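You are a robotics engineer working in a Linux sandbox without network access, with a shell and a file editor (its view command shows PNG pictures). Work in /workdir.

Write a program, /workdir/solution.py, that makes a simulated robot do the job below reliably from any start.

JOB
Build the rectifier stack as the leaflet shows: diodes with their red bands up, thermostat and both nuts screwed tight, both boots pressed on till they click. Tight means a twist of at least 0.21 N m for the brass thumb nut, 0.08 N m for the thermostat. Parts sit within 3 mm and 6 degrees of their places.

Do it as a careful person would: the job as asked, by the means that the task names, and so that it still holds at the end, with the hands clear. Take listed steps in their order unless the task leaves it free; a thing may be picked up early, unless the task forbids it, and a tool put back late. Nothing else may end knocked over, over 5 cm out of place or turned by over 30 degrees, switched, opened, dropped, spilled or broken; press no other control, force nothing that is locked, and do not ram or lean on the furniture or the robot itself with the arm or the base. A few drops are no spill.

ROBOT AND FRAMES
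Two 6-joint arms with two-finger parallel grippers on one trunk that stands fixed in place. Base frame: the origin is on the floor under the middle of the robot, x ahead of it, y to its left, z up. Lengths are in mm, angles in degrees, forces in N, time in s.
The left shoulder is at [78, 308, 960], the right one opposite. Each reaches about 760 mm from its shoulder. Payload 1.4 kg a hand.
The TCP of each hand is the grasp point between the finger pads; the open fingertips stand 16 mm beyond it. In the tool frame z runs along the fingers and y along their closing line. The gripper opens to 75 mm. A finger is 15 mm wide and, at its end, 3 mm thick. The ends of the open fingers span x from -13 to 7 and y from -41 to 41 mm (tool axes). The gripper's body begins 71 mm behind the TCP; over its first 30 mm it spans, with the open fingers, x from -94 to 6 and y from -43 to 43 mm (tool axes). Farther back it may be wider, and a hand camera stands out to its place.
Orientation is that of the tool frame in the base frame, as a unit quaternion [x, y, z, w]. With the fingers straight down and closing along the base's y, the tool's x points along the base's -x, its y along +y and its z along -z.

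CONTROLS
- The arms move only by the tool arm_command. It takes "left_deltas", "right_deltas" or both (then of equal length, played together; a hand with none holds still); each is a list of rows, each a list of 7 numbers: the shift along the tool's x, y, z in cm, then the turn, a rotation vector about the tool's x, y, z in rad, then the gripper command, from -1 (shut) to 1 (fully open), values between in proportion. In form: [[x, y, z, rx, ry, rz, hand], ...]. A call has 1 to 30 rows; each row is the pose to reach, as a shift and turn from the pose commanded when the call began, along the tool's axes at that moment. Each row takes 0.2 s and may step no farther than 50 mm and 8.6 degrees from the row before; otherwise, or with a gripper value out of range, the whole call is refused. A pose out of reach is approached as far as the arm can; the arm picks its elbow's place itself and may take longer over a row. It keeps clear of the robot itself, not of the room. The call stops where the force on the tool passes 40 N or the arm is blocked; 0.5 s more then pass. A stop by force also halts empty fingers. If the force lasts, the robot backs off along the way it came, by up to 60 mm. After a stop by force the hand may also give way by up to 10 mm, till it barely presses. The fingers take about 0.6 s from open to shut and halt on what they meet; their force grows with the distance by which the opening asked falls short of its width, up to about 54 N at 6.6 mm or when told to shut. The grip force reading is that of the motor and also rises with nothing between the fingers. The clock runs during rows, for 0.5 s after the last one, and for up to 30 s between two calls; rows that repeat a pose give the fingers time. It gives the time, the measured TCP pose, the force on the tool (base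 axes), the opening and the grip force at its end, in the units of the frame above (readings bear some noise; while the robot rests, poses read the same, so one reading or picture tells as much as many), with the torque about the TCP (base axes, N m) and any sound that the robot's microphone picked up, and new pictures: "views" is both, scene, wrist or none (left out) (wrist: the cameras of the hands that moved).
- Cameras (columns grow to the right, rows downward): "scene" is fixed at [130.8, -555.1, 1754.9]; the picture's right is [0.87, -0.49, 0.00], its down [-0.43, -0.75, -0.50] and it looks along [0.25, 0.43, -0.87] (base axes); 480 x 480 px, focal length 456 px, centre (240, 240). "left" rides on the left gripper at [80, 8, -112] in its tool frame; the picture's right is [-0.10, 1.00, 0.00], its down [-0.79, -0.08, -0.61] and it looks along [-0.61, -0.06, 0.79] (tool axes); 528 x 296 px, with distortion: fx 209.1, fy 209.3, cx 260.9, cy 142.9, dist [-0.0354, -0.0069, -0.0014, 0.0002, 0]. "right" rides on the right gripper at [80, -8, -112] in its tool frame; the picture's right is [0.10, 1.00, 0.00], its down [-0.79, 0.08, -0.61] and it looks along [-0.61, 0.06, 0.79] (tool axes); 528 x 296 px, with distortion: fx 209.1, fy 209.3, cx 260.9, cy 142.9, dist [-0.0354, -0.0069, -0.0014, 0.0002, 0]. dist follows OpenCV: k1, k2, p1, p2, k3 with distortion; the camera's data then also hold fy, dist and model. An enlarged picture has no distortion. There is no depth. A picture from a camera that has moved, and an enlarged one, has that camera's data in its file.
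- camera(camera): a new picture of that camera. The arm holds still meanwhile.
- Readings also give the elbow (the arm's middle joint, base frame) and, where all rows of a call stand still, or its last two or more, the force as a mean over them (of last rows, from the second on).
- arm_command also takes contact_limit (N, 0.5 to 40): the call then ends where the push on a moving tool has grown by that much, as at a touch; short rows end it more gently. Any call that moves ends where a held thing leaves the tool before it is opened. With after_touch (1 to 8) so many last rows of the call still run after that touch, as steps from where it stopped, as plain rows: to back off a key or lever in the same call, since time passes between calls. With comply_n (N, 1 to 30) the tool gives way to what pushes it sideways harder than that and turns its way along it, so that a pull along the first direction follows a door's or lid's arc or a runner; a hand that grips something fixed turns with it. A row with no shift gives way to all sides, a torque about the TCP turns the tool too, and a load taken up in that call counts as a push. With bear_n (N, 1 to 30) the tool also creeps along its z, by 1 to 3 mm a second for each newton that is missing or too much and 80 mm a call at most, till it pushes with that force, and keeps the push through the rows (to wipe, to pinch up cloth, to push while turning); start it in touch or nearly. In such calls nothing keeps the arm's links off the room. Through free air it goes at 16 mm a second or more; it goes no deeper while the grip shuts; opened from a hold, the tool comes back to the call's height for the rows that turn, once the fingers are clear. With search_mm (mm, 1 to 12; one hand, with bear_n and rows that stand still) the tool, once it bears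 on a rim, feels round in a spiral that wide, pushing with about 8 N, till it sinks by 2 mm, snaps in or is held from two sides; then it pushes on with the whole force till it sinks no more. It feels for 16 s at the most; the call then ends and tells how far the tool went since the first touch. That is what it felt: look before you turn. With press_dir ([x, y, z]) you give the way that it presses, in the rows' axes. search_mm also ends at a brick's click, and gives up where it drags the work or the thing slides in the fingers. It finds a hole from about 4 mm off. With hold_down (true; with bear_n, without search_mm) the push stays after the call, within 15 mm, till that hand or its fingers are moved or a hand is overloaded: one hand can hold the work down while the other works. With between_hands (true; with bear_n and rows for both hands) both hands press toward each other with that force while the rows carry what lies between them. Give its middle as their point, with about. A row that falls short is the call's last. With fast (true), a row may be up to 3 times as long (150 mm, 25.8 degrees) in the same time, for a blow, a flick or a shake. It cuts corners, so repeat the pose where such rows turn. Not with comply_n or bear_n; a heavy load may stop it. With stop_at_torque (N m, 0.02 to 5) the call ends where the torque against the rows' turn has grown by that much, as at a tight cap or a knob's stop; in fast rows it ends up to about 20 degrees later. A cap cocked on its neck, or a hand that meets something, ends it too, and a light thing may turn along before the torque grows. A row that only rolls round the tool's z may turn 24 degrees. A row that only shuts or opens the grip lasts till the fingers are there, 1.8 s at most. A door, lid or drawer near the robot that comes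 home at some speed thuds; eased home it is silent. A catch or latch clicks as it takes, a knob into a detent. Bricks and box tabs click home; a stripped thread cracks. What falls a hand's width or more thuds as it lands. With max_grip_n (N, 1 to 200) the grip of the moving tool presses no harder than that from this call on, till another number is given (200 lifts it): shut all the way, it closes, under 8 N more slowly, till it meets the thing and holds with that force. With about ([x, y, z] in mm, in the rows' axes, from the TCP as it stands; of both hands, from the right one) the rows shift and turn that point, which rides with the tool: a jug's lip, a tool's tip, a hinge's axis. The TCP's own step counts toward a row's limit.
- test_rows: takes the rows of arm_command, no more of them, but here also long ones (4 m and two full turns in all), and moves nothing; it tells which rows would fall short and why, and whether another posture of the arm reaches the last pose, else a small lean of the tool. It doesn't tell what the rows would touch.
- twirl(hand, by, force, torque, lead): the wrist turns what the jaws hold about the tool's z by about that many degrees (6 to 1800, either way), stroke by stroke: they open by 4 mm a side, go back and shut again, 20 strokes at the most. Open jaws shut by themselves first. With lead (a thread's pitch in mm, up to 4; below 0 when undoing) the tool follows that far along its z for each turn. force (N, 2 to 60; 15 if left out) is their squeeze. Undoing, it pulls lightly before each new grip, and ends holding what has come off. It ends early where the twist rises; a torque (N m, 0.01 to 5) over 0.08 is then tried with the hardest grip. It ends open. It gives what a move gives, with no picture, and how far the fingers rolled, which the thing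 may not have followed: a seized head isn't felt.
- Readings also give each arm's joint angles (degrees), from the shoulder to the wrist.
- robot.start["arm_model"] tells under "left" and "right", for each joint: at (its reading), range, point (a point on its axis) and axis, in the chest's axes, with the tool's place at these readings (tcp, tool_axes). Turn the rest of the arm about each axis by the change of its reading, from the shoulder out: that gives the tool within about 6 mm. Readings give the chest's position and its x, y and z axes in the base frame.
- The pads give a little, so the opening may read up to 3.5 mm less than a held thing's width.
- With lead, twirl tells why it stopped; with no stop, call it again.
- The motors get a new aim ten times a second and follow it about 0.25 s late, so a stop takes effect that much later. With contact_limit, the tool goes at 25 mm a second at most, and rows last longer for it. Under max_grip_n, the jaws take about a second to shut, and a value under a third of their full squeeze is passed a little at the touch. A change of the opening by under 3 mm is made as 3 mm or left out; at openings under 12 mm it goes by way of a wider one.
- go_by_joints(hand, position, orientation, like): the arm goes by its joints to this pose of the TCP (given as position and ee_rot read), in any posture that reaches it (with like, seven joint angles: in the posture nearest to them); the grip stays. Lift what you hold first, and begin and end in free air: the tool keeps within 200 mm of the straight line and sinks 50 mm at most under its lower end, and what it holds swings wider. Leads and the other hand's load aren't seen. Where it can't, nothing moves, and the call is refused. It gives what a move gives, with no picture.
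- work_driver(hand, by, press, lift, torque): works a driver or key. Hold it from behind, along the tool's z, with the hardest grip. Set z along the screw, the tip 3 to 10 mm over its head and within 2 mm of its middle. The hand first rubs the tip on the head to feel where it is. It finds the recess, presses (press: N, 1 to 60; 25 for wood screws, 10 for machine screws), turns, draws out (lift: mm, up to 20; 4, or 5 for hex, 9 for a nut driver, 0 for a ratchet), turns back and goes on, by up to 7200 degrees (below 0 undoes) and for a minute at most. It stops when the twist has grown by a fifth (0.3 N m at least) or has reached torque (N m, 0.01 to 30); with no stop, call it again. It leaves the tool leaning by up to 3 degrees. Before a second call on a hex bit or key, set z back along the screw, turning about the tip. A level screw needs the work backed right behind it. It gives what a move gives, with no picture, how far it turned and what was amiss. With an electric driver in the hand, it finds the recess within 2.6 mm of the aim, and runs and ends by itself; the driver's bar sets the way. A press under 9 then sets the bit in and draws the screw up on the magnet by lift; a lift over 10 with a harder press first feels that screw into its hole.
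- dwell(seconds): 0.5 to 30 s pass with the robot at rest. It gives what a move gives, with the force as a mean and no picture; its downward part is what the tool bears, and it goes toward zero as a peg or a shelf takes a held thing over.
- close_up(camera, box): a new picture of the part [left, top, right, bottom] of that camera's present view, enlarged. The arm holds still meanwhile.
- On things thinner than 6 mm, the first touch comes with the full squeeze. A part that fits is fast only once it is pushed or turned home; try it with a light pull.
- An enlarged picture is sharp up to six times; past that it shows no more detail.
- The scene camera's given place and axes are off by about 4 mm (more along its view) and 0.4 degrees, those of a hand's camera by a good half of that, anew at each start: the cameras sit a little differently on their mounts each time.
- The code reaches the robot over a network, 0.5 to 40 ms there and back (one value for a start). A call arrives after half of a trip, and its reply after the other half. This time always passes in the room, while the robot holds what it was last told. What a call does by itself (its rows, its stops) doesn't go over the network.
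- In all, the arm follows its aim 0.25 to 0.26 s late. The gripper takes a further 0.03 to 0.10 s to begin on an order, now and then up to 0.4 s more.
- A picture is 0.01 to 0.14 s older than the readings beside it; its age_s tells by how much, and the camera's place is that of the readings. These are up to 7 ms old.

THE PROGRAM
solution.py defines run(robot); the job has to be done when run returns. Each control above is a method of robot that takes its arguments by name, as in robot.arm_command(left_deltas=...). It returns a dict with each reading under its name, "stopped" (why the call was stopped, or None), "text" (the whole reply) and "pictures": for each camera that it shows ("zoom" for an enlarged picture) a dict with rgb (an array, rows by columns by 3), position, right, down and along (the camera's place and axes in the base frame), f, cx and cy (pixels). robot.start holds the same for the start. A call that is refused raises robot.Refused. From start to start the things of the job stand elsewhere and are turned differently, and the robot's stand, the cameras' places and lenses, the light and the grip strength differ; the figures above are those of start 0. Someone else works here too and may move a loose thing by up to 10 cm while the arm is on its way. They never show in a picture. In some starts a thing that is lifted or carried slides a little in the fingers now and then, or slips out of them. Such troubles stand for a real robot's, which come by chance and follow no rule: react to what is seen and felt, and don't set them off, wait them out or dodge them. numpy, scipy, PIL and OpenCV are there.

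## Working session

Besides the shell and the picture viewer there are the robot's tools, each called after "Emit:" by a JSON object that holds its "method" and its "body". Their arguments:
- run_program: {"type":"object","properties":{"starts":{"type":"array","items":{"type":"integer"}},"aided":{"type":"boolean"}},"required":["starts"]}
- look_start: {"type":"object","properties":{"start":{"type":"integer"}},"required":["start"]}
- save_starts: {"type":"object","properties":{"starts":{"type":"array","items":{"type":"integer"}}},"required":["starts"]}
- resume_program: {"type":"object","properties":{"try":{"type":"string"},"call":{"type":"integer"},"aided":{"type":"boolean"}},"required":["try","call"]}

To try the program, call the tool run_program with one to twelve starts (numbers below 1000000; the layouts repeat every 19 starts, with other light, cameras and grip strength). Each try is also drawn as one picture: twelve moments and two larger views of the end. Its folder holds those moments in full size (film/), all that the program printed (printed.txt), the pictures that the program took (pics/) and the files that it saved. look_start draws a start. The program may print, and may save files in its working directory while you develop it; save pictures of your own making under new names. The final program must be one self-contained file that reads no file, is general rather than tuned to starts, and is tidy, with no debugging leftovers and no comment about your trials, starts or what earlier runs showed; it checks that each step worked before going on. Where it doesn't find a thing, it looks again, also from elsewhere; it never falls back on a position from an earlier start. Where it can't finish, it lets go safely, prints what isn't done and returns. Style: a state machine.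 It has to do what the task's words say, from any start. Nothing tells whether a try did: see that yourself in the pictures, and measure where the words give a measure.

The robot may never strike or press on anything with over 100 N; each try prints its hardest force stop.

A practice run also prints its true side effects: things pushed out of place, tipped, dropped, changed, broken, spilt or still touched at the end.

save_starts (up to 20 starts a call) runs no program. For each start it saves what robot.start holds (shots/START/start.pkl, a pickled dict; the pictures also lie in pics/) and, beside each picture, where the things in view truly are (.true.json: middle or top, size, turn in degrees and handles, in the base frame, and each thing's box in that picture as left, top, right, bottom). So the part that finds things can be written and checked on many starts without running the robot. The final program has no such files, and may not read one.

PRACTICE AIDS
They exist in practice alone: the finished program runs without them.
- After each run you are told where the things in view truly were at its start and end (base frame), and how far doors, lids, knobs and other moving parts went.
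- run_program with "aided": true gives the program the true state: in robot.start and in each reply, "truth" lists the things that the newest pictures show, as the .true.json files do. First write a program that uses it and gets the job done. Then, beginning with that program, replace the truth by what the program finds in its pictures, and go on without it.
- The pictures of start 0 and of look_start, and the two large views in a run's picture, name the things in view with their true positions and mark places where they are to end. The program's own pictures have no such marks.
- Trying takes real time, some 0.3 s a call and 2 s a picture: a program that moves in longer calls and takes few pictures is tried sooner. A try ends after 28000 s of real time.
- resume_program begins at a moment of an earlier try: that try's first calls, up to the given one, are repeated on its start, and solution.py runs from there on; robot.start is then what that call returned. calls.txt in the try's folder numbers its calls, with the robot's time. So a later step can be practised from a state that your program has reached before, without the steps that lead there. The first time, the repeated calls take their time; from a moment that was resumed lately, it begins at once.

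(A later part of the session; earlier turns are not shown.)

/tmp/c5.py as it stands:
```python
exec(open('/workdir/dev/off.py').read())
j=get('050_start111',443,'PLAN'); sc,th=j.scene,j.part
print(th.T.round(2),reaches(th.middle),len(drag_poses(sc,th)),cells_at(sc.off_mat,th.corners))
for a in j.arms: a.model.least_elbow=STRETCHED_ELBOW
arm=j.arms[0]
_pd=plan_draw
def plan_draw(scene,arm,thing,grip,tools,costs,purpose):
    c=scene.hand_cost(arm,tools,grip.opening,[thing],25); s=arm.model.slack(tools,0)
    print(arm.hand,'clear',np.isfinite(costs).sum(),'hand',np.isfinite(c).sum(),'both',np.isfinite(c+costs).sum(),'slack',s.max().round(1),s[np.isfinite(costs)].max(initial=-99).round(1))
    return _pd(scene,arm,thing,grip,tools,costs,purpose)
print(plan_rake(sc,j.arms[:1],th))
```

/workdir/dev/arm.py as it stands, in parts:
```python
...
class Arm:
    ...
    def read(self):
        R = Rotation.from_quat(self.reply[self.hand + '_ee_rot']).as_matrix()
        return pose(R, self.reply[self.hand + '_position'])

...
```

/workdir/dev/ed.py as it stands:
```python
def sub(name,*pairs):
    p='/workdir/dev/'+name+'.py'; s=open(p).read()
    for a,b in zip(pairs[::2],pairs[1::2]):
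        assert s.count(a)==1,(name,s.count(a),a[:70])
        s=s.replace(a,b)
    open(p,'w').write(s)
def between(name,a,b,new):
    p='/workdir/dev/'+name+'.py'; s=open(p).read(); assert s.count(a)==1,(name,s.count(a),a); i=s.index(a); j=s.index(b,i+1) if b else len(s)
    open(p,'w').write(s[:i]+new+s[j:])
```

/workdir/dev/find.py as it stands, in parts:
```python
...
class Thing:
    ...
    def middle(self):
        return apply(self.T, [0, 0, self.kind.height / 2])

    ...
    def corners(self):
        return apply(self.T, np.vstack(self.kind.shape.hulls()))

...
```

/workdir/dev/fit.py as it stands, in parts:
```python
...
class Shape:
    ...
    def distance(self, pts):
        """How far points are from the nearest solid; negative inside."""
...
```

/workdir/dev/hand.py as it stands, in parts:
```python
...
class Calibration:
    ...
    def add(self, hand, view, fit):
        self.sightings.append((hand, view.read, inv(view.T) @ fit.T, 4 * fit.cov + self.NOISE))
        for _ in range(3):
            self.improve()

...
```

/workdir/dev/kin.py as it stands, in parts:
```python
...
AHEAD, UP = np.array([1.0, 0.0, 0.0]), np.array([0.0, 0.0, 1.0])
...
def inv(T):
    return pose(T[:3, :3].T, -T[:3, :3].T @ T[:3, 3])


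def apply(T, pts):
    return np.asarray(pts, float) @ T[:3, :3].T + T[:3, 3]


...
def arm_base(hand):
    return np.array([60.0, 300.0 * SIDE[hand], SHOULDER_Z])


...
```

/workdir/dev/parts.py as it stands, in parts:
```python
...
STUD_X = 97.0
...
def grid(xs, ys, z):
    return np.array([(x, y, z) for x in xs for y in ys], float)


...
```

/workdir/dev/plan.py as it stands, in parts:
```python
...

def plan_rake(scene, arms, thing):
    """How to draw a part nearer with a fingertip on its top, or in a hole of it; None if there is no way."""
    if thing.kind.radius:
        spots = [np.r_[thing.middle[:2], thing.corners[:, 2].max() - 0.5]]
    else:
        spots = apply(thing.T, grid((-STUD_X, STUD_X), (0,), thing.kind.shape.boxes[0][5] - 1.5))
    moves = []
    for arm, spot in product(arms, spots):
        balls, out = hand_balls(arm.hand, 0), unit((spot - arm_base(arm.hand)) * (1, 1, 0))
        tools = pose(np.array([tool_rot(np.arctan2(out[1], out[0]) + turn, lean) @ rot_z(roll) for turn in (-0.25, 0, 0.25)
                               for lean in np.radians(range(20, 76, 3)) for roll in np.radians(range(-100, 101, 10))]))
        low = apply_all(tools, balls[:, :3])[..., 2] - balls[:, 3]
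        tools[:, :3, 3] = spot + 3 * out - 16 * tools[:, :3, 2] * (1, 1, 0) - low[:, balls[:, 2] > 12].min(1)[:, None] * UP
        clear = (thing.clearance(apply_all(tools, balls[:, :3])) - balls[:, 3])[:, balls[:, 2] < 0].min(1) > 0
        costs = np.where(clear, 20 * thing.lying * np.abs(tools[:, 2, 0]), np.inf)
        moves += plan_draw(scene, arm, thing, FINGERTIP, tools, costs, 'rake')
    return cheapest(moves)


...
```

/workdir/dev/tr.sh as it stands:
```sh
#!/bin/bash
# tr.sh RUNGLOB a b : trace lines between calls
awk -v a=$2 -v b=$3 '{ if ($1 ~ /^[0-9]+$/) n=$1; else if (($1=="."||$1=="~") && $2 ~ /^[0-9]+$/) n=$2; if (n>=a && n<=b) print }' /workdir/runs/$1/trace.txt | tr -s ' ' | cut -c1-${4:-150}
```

View /tmp/a.png

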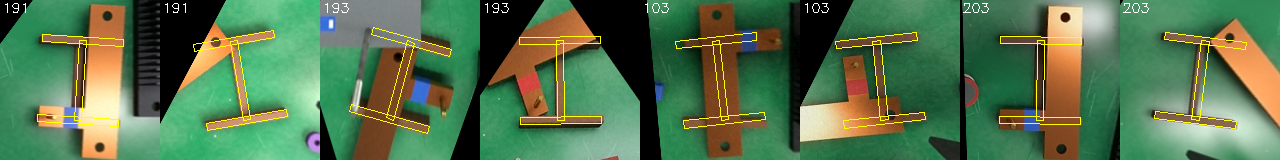

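```bash
cd /workdir/dev; cat > /tmp/e.py <<'EOF'
exec(open('/workdir/dev/ed.py').read())
between('plan','def plan_rake(',"        balls, out = hand_balls",'''def rake_spots(arm, thing):
    """Where a fingertip can bear on a part, each with a cost: in a hole, or on its top as near to the arm as may be."""
    if thing.kind.radius:
        return [(np.r_[thing.middle[:2], thing.corners[:, 2].max() - 0.5], 0)]
    shape, foot = thing.kind.shape, apply(inv(thing.T), arm_base(arm.hand))
    holes = grid((-STUD_X, STUD_X), (0,), shape.boxes[0][5] - 1.5)
    tops = [np.r_[np.clip(foot[:2], np.add(box[:2], 8), np.subtract(box[3:5], 8)), box[5] - 0.5] for box in shape.boxes]
    return [(apply(thing.T, hole), 0) for hole in holes] + [(apply(thing.T, top), 4) for top in tops if shape.distance(top + 9 * UP) > 8]


def plan_rake(scene, arms, thing):
    """How to draw a part nearer under a fingertip; None if there is no way."""
    moves = []
    for arm, (spot, cost) in ((arm, spot) for arm in arms for spot in rake_spots(arm, thing)):
''')
sub('plan',"costs = np.where(clear, 20 * thing.lying * np.abs(tools[:, 2, 0]), np.inf)","costs = np.where(clear, cost + 20 * thing.lying * np.abs(tools[:, 2, 0]), np.inf)")
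EOF
python3 /tmp/e.py; echo "m=plan_rake(sc,j.arms[:1],th); print(m.tool.round(2),m.target[:3,3],m.cost)" >> /tmp/c5.py; python3 /tmp/c5.py | tail -12; cat mk.sh; ./mk.sh 050_start111 443 PLAN
```

```text
left clear 910 hand 0 both 0 slack -18.0 -18.0
left clear 661 hand 69 both 67 slack 28.2 28.2
left clear 1197 hand 157 both 157 slack 33.2 33.2
<__main__.Move object at 0x7f7292dd6650>
left clear 990 hand 0 both 0 slack -18.0 -18.0
left clear 910 hand 0 both 0 slack -18.0 -18.0
left clear 661 hand 69 both 67 slack 28.2 28.2
left clear 1197 hand 157 both 157 slack 33.2 33.2
[[  0.02  -0.53   0.85 797.51]
 [ -0.9    0.36   0.25 323.73]
 [ -0.44  -0.76  -0.47 777.27]
 [  0.     0.     0.     1.  ]] [726.21 385.9  730.13] 0.5924654364686543
#!/bin/bash
# mk.sh            -> traced solution;  mk.sh RUN CALL STATE -> traced, resuming;  mk.sh final -> plain
cd /workdir/dev; F="kin.py fit.py parts.py hand.py arm.py calviews.py find.py plan.py job.py"
if [ "$1" = final ]; then cat $F > ../solution.py; exit; fi
cat $F trace.py > ../solution.py
if [ -n "$1" ]; then echo "RESUME=('$(basename /workdir/runs/$1*)',$2,'$3')" >> ../solution.py; else echo "RESUME=None" >> ../solution.py; fi
```

```bash
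cd /workdir/dev; ls; wc -l *.py; cat mk.sh
```

```text
arm.py
arm_overhead.py
body.pkl
body2.pkl
c1.py
c2.py
c3.py
c4.py
calviews.py
ck_a1.pkl
ck_a2.pkl
ck_a3.pkl
ck_a4.pkl
ck_a5.pkl
ck_a6.pkl
ck_a7.pkl
ck_a8.pkl
ck_a9.pkl
ck_b.pkl
ck_t0.pkl
data.py
dimfit.py
dv.py
e1.py
e2.py
e3.py
e4.py
e5.py
e6.py
ed.py
exp.py
exp_lib.py
fake.py
find.py
fit.py
flow.sh
hand.py
job.py
job_v1.py
job_v2.py
job_v3.py
job_v4.py
kin.py
kin0.py
kin_old.py
layouts.pkl
leans.py
lg.py
logp.py
m1.py
mk.sh
mkscene.py
mkstate.py
moved.py
off.py
parts.py
parts0.py
plan.py
q.py
rests.py
rl.py
screws.py
sheet.py
start_tmp.pkl
states.pkl
sum.sh
t1.py
t2.py
t3.py
t4.py
t5.py
t6.py
t_base.py
t_body.py
t_body2.py
t_body3.py
t_body4.py
t_dims.py
t_find.py
t_fric.py
t_fuse.py
t_hand.py
t_kin.py
t_lag.py
t_lay.py
t_m2.py
t_map.py
t_mat.py
t_plan.py
t_rib.py
t_tint.py
taps.py
tr.sh
trace.py
truths.pkl
worlds.pkl
x1.py
x10.py
x11.py
x12.py
x2.py
x3.py
x4.py
x5.py
x6.py
x7.py
x8.py
x9.py
xlib.py
   180 arm.py
   207 arm_overhead.py
    35 c1.py
    37 c2.py
    14 c3.py
    36 c4.py
    27 calviews.py
    30 data.py
    45 dimfit.py
    18 dv.py
    12 e1.py
    32 e2.py
    23 e3.py
    35 e4.py
    42 e5.py
    16 e6.py
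     9 ed.py
    13 exp.py
    45 exp_lib.py
    22 fake.py
   327 find.py
   333 fit.py
   213 hand.py
   868 job.py
   613 job_v1.py
   712 job_v2.py
   775 job_v3.py
   799 job_v4.py
   149 kin.py
    19 kin0.py
   123 kin_old.py
    15 leans.py
     7 lg.py
    11 logp.py
    18 m1.py
    11 mkscene.py
    14 mkstate.py
    12 moved.py
    25 off.py
   173 parts.py
    12 parts0.py
   691 plan.py
    10 q.py
    12 rests.py
    14 rl.py
    20 screws.py
    13 sheet.py
    16 t1.py
    38 t2.py
     5 t3.py
     6 t4.py
    36 t5.py
    25 t6.py
     9 t_base.py
    20 t_body.py
    14 t_body2.py
    14 t_body3.py
    19 t_body4.py
    68 t_dims.py
    19 t_find.py
    37 t_fric.py
    22 t_fuse.py
    19 t_hand.py
    16 t_kin.py
    17 t_lag.py
    22 t_lay.py
    13 t_m2.py
    13 t_map.py
    21 t_mat.py
    36 t_plan.py
    18 t_rib.py
    25 t_tint.py
    16 taps.py
   117 trace.py
    16 x1.py
    16 x10.py
    19 x11.py
    28 x12.py
    22 x2.py
    14 x3.py
    19 x4.py
    15 x5.py
    49 x6.py
    42 x7.py
    24 x8.py
    17 x9.py
   113 xlib.py
  7942 total
#!/bin/bash
# mk.sh            -> traced solution;  mk.sh RUN CALL STATE -> traced, resuming;  mk.sh final -> plain
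cd /workdir/dev; F="kin.py fit.py parts.py hand.py arm.py calviews.py find.py plan.py job.py"
if [ "$1" = final ]; then cat $F > ../solution.py; exit; fi
cat $F trace.py > ../solution.py
if [ -n "$1" ]; then echo "RESUME=('$(basename /workdir/runs/$1*)',$2,'$3')" >> ../solution.py; else echo "RESUME=None" >> ../solution.py; fi
```

Emit:
{"method": "resume_program", "body": {"try": "050_start111", "call": 443}}

```text
start 111: the program ran to its end; ended at 1366 s after 225 calls; force stops 0; side effects: none; picture: runs/051_start111/film.png
truly, at the start (base frame, mm): lower heat sink middle [404.0, -81.0, 785.0], turned 18.0 degrees; lower bus bar middle [524.0, 357.0, 751.0], turned -89.0 degrees; upper bus bar middle [580.0, -293.0, 752.0], turned -161.0 degrees; diode locator middle [644.0, -59.0, 745.0], turned -92.0 degrees; disc diode middle [565.0, 103.0, 740.0], turned -64.0 degrees; disc diode middle [406.0, 168.0, 740.0], turned 46.0 degrees; disc diode middle [401.0, 396.0, 740.0], turned 68.0 degrees; upper heat sink middle [752.0, 356.0, 748.0], turned -69.0 degrees; stud sleeve middle [366.0, -222.0, 748.0], turned 171.0 degrees; insulating collar middle [477.0, -275.0, 734.0], turned -85.0 degrees; thrust washer middle [629.0, -528.0, 743.0], turned -95.0 degrees; stud sleeve middle [284.0, -270.0, 748.0], turned -23.0 degrees; insulating collar middle [586.0, -209.0, 734.0], turned -14.0 degrees; thrust washer middle [681.0, -533.0, 743.0], turned -95.0 degrees; blue terminal boot middle [423.0, 101.0, 739.0], turned 178.0 degrees; red terminal boot middle [279.0, 292.0, 739.0], turned -98.0 degrees
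truly, at the end (base frame, mm): lower heat sink middle [339.0, -37.0, 785.0], turned 44.0 degrees; lower bus bar middle [362.0, -60.0, 785.0], turned 44.0 degrees; upper bus bar middle [363.0, -61.0, 809.0], turned 44.0 degrees; diode locator middle [339.0, -36.0, 782.0], turned 44.0 degrees; disc diode middle [339.0, -35.0, 789.0], turned 32.0 degrees; disc diode middle [377.0, 2.0, 789.0], turned 10.0 degrees; upper heat sink middle [826.0, 376.0, 748.0], turned -93.0 degrees; stud sleeve middle [269.0, -104.0, 793.0], turned -147.0 degrees; insulating collar middle [477.0, -275.0, 734.0], turned -85.0 degrees; thrust washer middle [629.0, -528.0, 743.0], turned -95.0 degrees; stud sleeve middle [409.0, 31.0, 793.0], turned 100.0 degrees; insulating collar middle [586.0, -209.0, 734.0], turned -14.0 degrees; thrust washer middle [681.0, -533.0, 743.0], turned -95.0 degrees; blue terminal boot middle [423.0, 101.0, 739.0], turned 178.0 degrees; red terminal boot middle [279.0, 292.0, 739.0], turned -98.0 degrees; brass thumb nut middle [655.0, -233.0, 737.0], turned -118.0 degrees
Stopped: the upper heat sink could not be made out.
Not done: upper heat sink, collar, washer, nut, blue boot, red boot
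```

```bash
cd /workdir/dev; ./tr.sh '051*111' 0 300 200 | tac | awk '!/~/ || !s[$2 $3]++' | tac | head -120
```

```text
resume left 0.71 0.11
resume right 0.32 0.00
```

```bash
cd /workdir/dev; sed -n 1,440p job.py
```

```text
# --------------------------------------------------------- the state machine

MATES = {DIODE: LOCATOR, BLUE_BOOT: LOWER_BAR, RED_BOOT: UPPER_BAR}
SLEEVE_TOP = PLATE_Z + 36
BASE_CORNERS = np.r_[grid((-120, 120), (-70, 70), 0), grid((-120, 120), (-70, 70), PLATE_Z), grid((-STUD_X, STUD_X), (0,), STUD_TOP)]
STUD_GRIP = round_grip(4, (PLATE_Z + 27, 8))
LOOSE_RISE = {THERMOSTAT: 3, NUT: 9, BLUE_BOOT: 4, RED_BOOT: 4}
GENTLE_N = 7
SCREW_GRIP_N = {THERMOSTAT: 40, NUT: 200}
TIGHT_NM = {THERMOSTAT: 0.16, NUT: 0.31}
NUT_PITCH, NUT_TRAVEL = 1.25, 7.8


class State(Enum):
    FIND_BASE = auto()
    CALIBRATE = auto()
    SURVEY = auto()
    SITE_BASE = auto()
    TOW = auto()
    CHOOSE_PART = auto()
    PLAN = auto()
    INSPECT = auto()
    SEARCH = auto()
    RAKE = auto()
    GRASP = auto()
    DRAG = auto()
    CARRY = auto()
    SET_DOWN = auto()
    ALIGN = auto()
    INSERT = auto()
    LOWER = auto()
    VERIFY = auto()
    SCREW = auto()
    PRESS = auto()
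    PUT_BACK = auto()
    RECOVER = auto()
    FINISH = auto()
    DONE = auto()


def turned(T, centre, degrees):
    return twist(T, np.r_[0, 0, 0, 0, 0, np.radians(degrees)], centre)


def yaw_between(A, B):
    return np.degrees(rotvec(B[:3, :3] @ A[:3, :3].T)[2])


def ledges(kind, place):
    """The heights above its place at which a part can be caught on its way down."""
    return [entry_rise(kind, place)] + ([SLEEVE_TOP - place[2, 3]] if kind.radius is None else [])


def rise_of(kind, T, goal):
    """How far above its goal a part is: a long one at its higher end."""
    return apply(inv(goal) @ T, grid((0,) if kind.radius else (-STUD_X, STUD_X), (0,), 0))[:, 2].max()


class Job:
    """The state machine: each state is the method of its name, which gives the next state."""

    def __init__(self, robot):
        self.robot = robot
        self.arms = [Arm(robot, hand) for hand in SIDE]
        self.scene = Scene()
        self.rng = np.random.default_rng(1)
        self.steps = list(STEPS)
        self.tries = Counter()
        self.views, self.sweeps = [], 0
        self.sited, self.pull, self.tow_way = False, None, []
        self.part = self.move = self.seated = self.trouble = None
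        self.banned, self.ledges = [], []
        self.just_seen = self.laid = self.fastened = self.base_lost = False
        self.rise = self.seems = 0.0

    def run(self, state=State.FIND_BASE):
        while state is not State.DONE:
            state = self.step(state)

    def step(self, state):
        try:
            return getattr(self, state.name.lower())()
        except (Trouble, self.robot.Refused) as trouble:
            self.trouble = str(trouble)
            return State.DONE if state is State.FINISH else State.RECOVER

    def again(self, what, limit):
        """Count a try at something within the step at hand; False once there have been too many."""
        self.tries[what] += 1
        return self.tries[what] <= limit

    @property
    def arm(self):
        return self.move.arm

    @property
    def place(self):
        return self.steps[0][1]

    @property
    def goal(self):
        return self.scene.base.T @ self.place

    def approach_rise(self):
        """The height above its place to which the part is carried: more for a long one, which may sag."""
        return entry_rise(self.part.kind, self.place) + (14 if self.part.kind.radius else 24)

    # ---- moving

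    def travel(self, arm, tool):
        for other in self.arms:
            if other is not arm and apart(other.aim, polar_pose(other.hand, 72, 260, 1000))[0] > 30:
                self.park(other)
        self.follow_route(arm, tool)

    def follow_route(self, arm, tool):
        arm.anchor()
        stopped = arm.run(self.scene.route(arm, tool, None if arm.hold is None else self.part))
        if stopped:
            raise Trouble(stopped)
        arm.anchor()
        arm.settle()

    def park(self, arm):
        tool = polar_pose(arm.hand, 72, 260, 1000)
        if arm.tool[2, 3] < 930 and self.scene.things:
            self.follow_route(arm, tool)
        else:
            arm.swing(tool)
        arm.adrift = True

    def let_go(self, arm, opening, height=HOVER):
        arm.grip(opening)
        arm.hold = None
        arm.rise(height)
        arm.anchor()

    # ---- looking

    def sweep(self):
        """Views of the whole table, each time from somewhat other places."""
        views, by = [], (0, 11, -7)[self.sweeps % 3]
        self.sweeps += 1
        for arm in self.arms:
            self.park(arm)
        for arm in self.arms:
            arm.opening = 0
            for tool in ([polar_pose(arm.hand, a + by, 250, 1000) for a in (50, 20, -10, -40)]
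                         + [polar_pose(arm.hand, a + by, 425, 960, 7) for a in (-44, -22, 0, 22, 44)]):
                arm.swing(tool)
                views.append(arm.picture(grow=4))
            self.park(arm)
        return views

    def look_at(self, arm, part):
        """Fit a part near where it is taken to lie; True if it shows there."""
        view, others, kind = arm.picture(part.corners, margin=16), self.scene.others(part), part.kind
        fit = Fit(part.T, -1)
        for shift, reach in ((3, 30), (9, 70)):
            tilt = 5 if part.lying else 0.7 * shift if kind is WASHER else 1
            sigma = (shift, shift, 1.5, tilt, tilt, 10) if kind.radius else (shift, shift, 0.7 * shift, 2, 2, 0.6 * shift)
            wider = max((locate_part([view], kind, turned(part.T, part.middle, a), sigma, part.middle, others, reach, bred=2)
                         for a in ((0, 30, -30, 180) if part.lying else (0,))), key=lambda f: f.merit)
            fit = wider if wider.merit > fit.merit + 0.06 else fit
            if fit.merit > 0.65:
                break
        doubtful = fit.merit < (0.48 if kind.tints else 0.53 if kind is COOLER else 0.65)
        if fit.merit < 0.3 or doubtful and fit.merit * colour_score([view], part.look, settled(kind, fit.T), others) < 0.42 ** 2:
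            return False
        part.T, self.seems = rested(kind, fit.T, view.eye)
        return True

    def find(self, views, kinds, low, high):
        """Add to the scene the missing parts of these kinds that show between two corners, on the table or on the stack."""
        scene = self.scene
        corners = scene.base.corners[:, :2]
        areas = [(low, high, TABLE_Z)]
        if self.sited and (low < corners.max(0)).all() and (corners.min(0) < high).all():
            areas += [(corners.min(0), corners.max(0), floor) for floor in scene.floors()]
        lenience = Counter({self.steps[0][0]: 0.05 * max(self.tries['survey'] - 1, 0)})
        wanted = {kind: kind.count - len(scene.of(kind)) for kind in kinds}
        scene.things += find_things(views, wanted, scene.things, areas, scene.on_mat, lenience)
        scene.add_washer_rest()

    def look_in_hand(self, view):
        """Fit the held part in the tool's frame; True if it shows between the fingers."""
        arm, kind = self.arm, self.part.kind
        seen = copy.copy(view)
        seen.T = inv(arm.model.fingers)
        fit = Fit(arm.hold)
        for sigma, enough in (((1.5, 1, 1.5, 2, 3, 2), 0.78), ((4, 1.5, 4, 3, 8, 2), 0.55), ((7, 2, 7, 10, 16, 3), 0)):
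            wider = locate_part([seen], kind, arm.hold, sigma, np.array([0, 0, 10.0]), reach=14, tries=2, bred=3)
            fit = wider if wider.merit > fit.merit + 0.06 else fit
            if fit.merit > enough:
                break
        if fit.merit > 0.3:
            arm.hold = fit.T
        self.part.T = view.T @ arm.model.fingers @ arm.hold
        return fit.merit > 0.3

    def look_at_base(self, views, focus):
        """The base's pose as these views show it, most exact at a point of it. The scene's base follows."""
        scene, base, shape = self.scene, self.scene.base, Shape().add(BASE.shape)
        hiding = any(arm.hold is not None for arm in self.arms) and self.part.kind.radius is None
        bars = [thing for thing in scene.of(LOWER_BAR) + scene.of(UPPER_BAR) if thing.built and hiding]
        for bar in bars:
            shape.add(bar.kind.shape, *bar.place[:3, 3])
        pivot = apply(base.T, focus)
        fit = locate(views, shape, base.T, (2.5, 2.5, 2, 0.4, 0.4, 0.8), pivot, scene.others(base, *bars), 10)
        if fit.merit < 0.7:
            wider = locate(views, shape, base.T, (6, 6, 2, 0.4, 0.4, 2), pivot, scene.others(base, *bars), 24, (0, -2, 2), bred=3)
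            fit = wider if wider.merit > fit.merit + 0.04 else fit
        if fit.merit < 0.5:
            loose = [(thing.kind.shape, thing.T) for thing in scene.loose]
            wide = locate(views, shape, base.T, (30, 30, 2, 0.4, 0.4, 10), pivot, loose, 90, (0, -4, 4, -9, 9, -15, 15))
            fit = wide if wide.merit > fit.merit and wide.count > 70 else fit
        self.base_lost = fit.merit < 0.3
        if self.base_lost:
            raise Trouble('the lower heat sink is not where it was')
        self.scene.move_base(levelled(fit.T, focus))
        return fit.T

    def look_at_place(self, arm, points):
        """A close view of some points at the place in work, and the pose that this place has in it."""
        scene, place = self.scene, self.place
        wide, close = arm.picture(), arm.picture(points, margin=8)
        focus = apply(inv(scene.base.T), points.mean(0))
        frame = self.look_at_base([wide, close], focus)
        if self.part.kind in MATES:
            mate = scene.of(MATES[self.part.kind])[0]
            fit = refine([close, wide], mate.kind.shape, frame @ mate.place, (0.8, 0.8, 0.5, 0.3, 0.3, 0.4), apply(frame, focus),
                         scene.others(mate))
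            frame = fit.T @ inv(mate.place) if fit.share > 0.4 else frame
        return close, frame @ place

    # ---- states: getting to know the table

    def find_base(self):
        self.views = self.sweep()
        T = find_base(self.views)
        if T is None:
            return State.FIND_BASE if self.again('find base', 2) else self.give_up('the lower heat sink was not found')
        self.scene.things = [Thing(BASE, T)]
        return State.CALIBRATE

    def calibrate(self):
        calibration = Calibration({arm.hand: arm.model for arm in self.arms}, self.scene.base.T)
        for arm in self.arms:
            options, good = base_view_poses(arm, calibration.base, self.rng), 0
            for _ in range(min(len(options), 14)):
                tool, _ = options.pop(int(np.argmax([calibration.gain(arm.hand, T, noise) for T, noise in options])))
                arm.swing(tool)
                doubt, top = calibration.doubt(arm.hand, arm.read()), calibration.top()
                view = arm.picture(apply(calibration.base, BASE_CORNERS), margin=10 + 2 * doubt[:3].max(), grow=4)
                reach = np.clip(2.5 * min(doubt[:3].max(), 25) * view.f / np.linalg.norm(view.eye - top), 6, 80)
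                fit = locate([view], BASE.shape, calibration.base, np.minimum(2 * doubt, np.repeat([40, 8], 3)), top,
                             reach=reach, turns=(0,) if doubt[5] < 1 else (-6, -3, 0, 3, 6))
                self.views.append(view)
                if fit.share > 0.6:
                    calibration.add(arm.hand, view, fit)
                    good += 1
                if good == 9:
                    break
            if good < 4:
                self.park(arm)
                return State.FIND_BASE if self.again('find base', 2) else self.give_up('the cameras could not be calibrated')
            self.measure_fingers(arm)
            self.park(arm)
        self.scene.base.T = calibration.base
        for view in self.views:
            view.T, view.colours = view.arm.model.camera(view.read), {}
        for arm in self.arms:
            arm.balance = white_balance([view for view in self.views if view.arm is arm], calibration.base)
        return State.SURVEY

    def measure_fingers(self, arm):
        """Where the fingertips are in the camera's frame."""
        arm.swing(polar_pose(arm.hand, 0, 300, 940, -10))
        shapes = {}
        for opening in (70, 20):
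            gap = arm.grip(opening)
            view = arm.picture(apply(arm.tool, [(6, -45, 16), (6, 45, 16), (6, 0, -15)]))
            view.T, view.blocked[:] = arm.model.mount, False
            shapes[view] = finger_shape(gap)
        fit = locate(list(shapes), shapes, np.eye(4), (3, 3, 3, 0.2, 0.2, 0.2), np.array([6, 0, 10.0]), reach=24)
        if fit.share > 0.35:
            arm.model.fingers = inv(arm.model.mount) @ fit.T @ pose(None, (-0.9, 0, 2.3))

    def survey(self):
        scene = self.scene
        views, self.views = self.views or self.sweep(), []
        earlier = scene.loose
        scene.things = [thing for thing in scene.things if thing not in earlier]
        if self.sweeps > 1:
            try:
                self.look_at_base(best_views(views, apply(scene.base.T, BASE_CORNERS), (), 3), (0, 0, PLATE_Z))
            except Trouble:
                T = find_base(views)
                if T is None:
                    raise
                scene.move_base(T)
        self.base_lost = False
        scene.outline_mat(views)
        self.find(views, LOOSE_KINDS, MAP_LOW, MAP_HIGH)
        for thing in earlier:
            if len(scene.of(thing.kind)) < thing.kind.count and all(apart(thing.T, other.T)[0] > 20 for other in scene.of(thing.kind)):
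                scene.things.append(thing)
        scene.map_mat(views)
        self.part = None
        return State.SITE_BASE

    # ---- states: bringing the base within easy reach

    def site_base(self):
        if not self.sited and self.again('site', 12):
            self.pull, self.tow_way, in_the_way = plan_tow(self.scene, self.arms)
            if in_the_way:
                self.part, self.banned = in_the_way[0], []
                return State.PLAN
            if self.pull:
                return State.TOW
        if not self.sited:
            self.sited, self.tow_way = True, []
            self.tries.clear()
        return State.CHOOSE_PART

    def tow(self):
        scene, (side, shift), self.part = self.scene, self.pull, None
        stud = np.array([side * STUD_X, 0, 0])
        tools = shifted((spins(NUT)[:, None] @ STUD_GRIP.poses).reshape(-1, 4, 4), apply(scene.base.T, stud))
        after = copy.copy(scene)
        after.things = [thing for thing in scene.things if thing.kind is not BASE] + [Thing(BASE, towed(scene.base.T, side, shift)[-1])]
        costs = [scene.hand_cost(arm, tools, STUD_GRIP.opening, [], 50) + after.hand_cost(arm, shifted(tools, shift), STUD_GRIP.opening, [], 50)
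                 for arm in self.arms]
        k, g = np.unravel_index(np.argmin(costs), np.shape(costs))
        if not np.isfinite(costs[k][g]):
            self.tries['site'] = 99
            return State.SITE_BASE
        arm, tool = self.arms[k], tools[g]
        arm.opening = STUD_GRIP.opening
        self.travel(arm, shifted(tool, 50 * UP))
        before = apply(scene.base.T, stud)
        error = apply(self.look_at_base([arm.picture()], stud + STUD_TOP * UP), stud) - before
        if np.linalg.norm(error) > 15:
            return State.SURVEY
        tool = shifted(tool, error)
        if arm.line(tool, 10):
            raise Trouble('the hand met something on its way to a stud')
        if abs(arm.grip(0, max_grip_n=30) - STUD_GRIP.width) < 3:
            arm.line(shifted(tool, shift + 6 * unit(shift)), 8)
            arm.line(shifted(arm.aim, -4 * unit(shift)), 4)
            scene.move_base(towed(scene.base.T, side, (arm.tool[:3, 3] - tool[:3, 3]) * (1, 1, 0))[-1])
        self.let_go(arm, STUD_GRIP.opening, 50)
        self.travel(arm, self.overview(arm, apply(scene.base.T, [0, 0, 0])))
        self.look_at_base([arm.picture()], stud + PLATE_Z * UP)
        return State.SITE_BASE

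    def overview(self, arm, point):
        """A high tool pose from which the camera sees the table round a point."""
        away = (point - arm_base(arm.hand))[:2]
        azimuth = np.degrees(np.arctan2(away[1], away[0])) * arm.side
        return polar_pose(arm.hand, np.clip(azimuth, -55, 70), np.clip(np.linalg.norm(away) - 20, 240, 450), 930, 0)

    # ---- states: fetching a part

    def choose_part(self):
        if not self.steps:
            return State.FINISH
        kind = self.steps[0][0]
        if kind is BAR_REST:
            return State.PUT_BACK
        for thing in self.scene.of(kind):
            if thing.built and thing.place is self.place:
                self.part, self.laid, self.fastened, self.rise = thing, True, False, 0.0
                return State.SCREW
        options = sorted((thing for thing in self.scene.of(kind) if not thing.built), key=lambda thing: apart(thing.T, self.goal)[0])
        if not options:
            return State.SURVEY if self.again('survey', 4) else self.give_up('no %s was found' % kind.name)
        self.part, self.banned = options[self.tries['no way'] % len(options)], []
        return State.SEARCH if self.part.on_rib and not self.scene.rests_under(self.part) and self.again('rest', 1) else State.PLAN

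    def plan(self):
        scene, part = self.scene, self.part
        if part.kind is BAR_REST:
            return State.PUT_BACK
        if not self.again('plan', 24 if self.sited else 40):
            return self.give_up('the %s could not be brought to its place' % part.kind.name)
        if self.sited:
            carrying = partial(plan_move, goal=self.goal, lift=self.approach_rise(), banned=self.banned, stir=max(self.tries['plan'] - 5, 0))
        else:
            carrying = partial(plan_move, goal=None, keep_clear=[Thing(BASE, T) for T in self.tow_way], banned=self.banned)
        planners = [carrying, plan_pinch, plan_rake]
        first = min(len(self.banned) // 2, 2) if min(reaches(part.middle)) > 600 else 0
        for planner, elbow in product(planners[first:] + planners[:first], (EASY_ELBOW, STRETCHED_ELBOW)):
            for arm in self.arms:
                arm.model.least_elbow = elbow
            move = planner(scene, self.arms, part)
            if move:
                self.move = move
                return State.INSPECT
        if not self.sited:
            self.tries['site'] = 99
            return State.SITE_BASE
        if not self.again('no way', 3):
            return self.give_up('no grasp was found for the %s' % part.kind.name)
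        others = [thing for thing in scene.of(part.kind) if not thing.built]
        return State.CHOOSE_PART if self.tries['no way'] % len(others) else State.SURVEY

    def inspect(self):
        """Go over the part, and set the grasp by a close look."""
        arm, move, part = self.arm, self.move, self.part
        arm.opening = move.grip.opening
        hover, then = arm.over(move.tool, HOVER), State.RAKE if move.purpose == 'rake' else State.GRASP
        blind = DECK.hides((hover @ arm.model.mount)[:3, 3], part.corners).any()
        seen, self.just_seen = self.just_seen and (blind or max(np.divide(apart(arm.tool, hover), (40, 20))) < 1), False
        if not seen:
            arm.opening = FULL_GAP if blind else arm.opening
            self.travel(arm, plan_look(self.scene, arm, part) if blind else hover)
            before = Thing(part.kind, part.T)
            if not self.look_at(arm, part):
                self.banned.append(move.tool)
                return State.SEARCH
            if part.kind.radius and not (part.lying and move.grip.carries):
                tool = shifted(move.tool, part.middle - before.middle)
            else:
                tool = part.T @ inv(before.T) @ move.tool
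            distance, angle = apart(tool, move.tool)
            if distance > 12 or angle > 25 or np.isinf(self.scene.hand_cost(arm, tool[None], move.grip.opening, [part], 25)[0]):
                self.just_seen = True
                return State.PLAN
            move.tool = tool
        if seen or blind:
            arm.opening = move.grip.opening
            self.travel(arm, arm.over(move.tool, HOVER))
        return then

    def search(self):
        """Look round the place where the part was last, from three sides."""
        arm, part, scene = self.arm, self.part, self.scene
```

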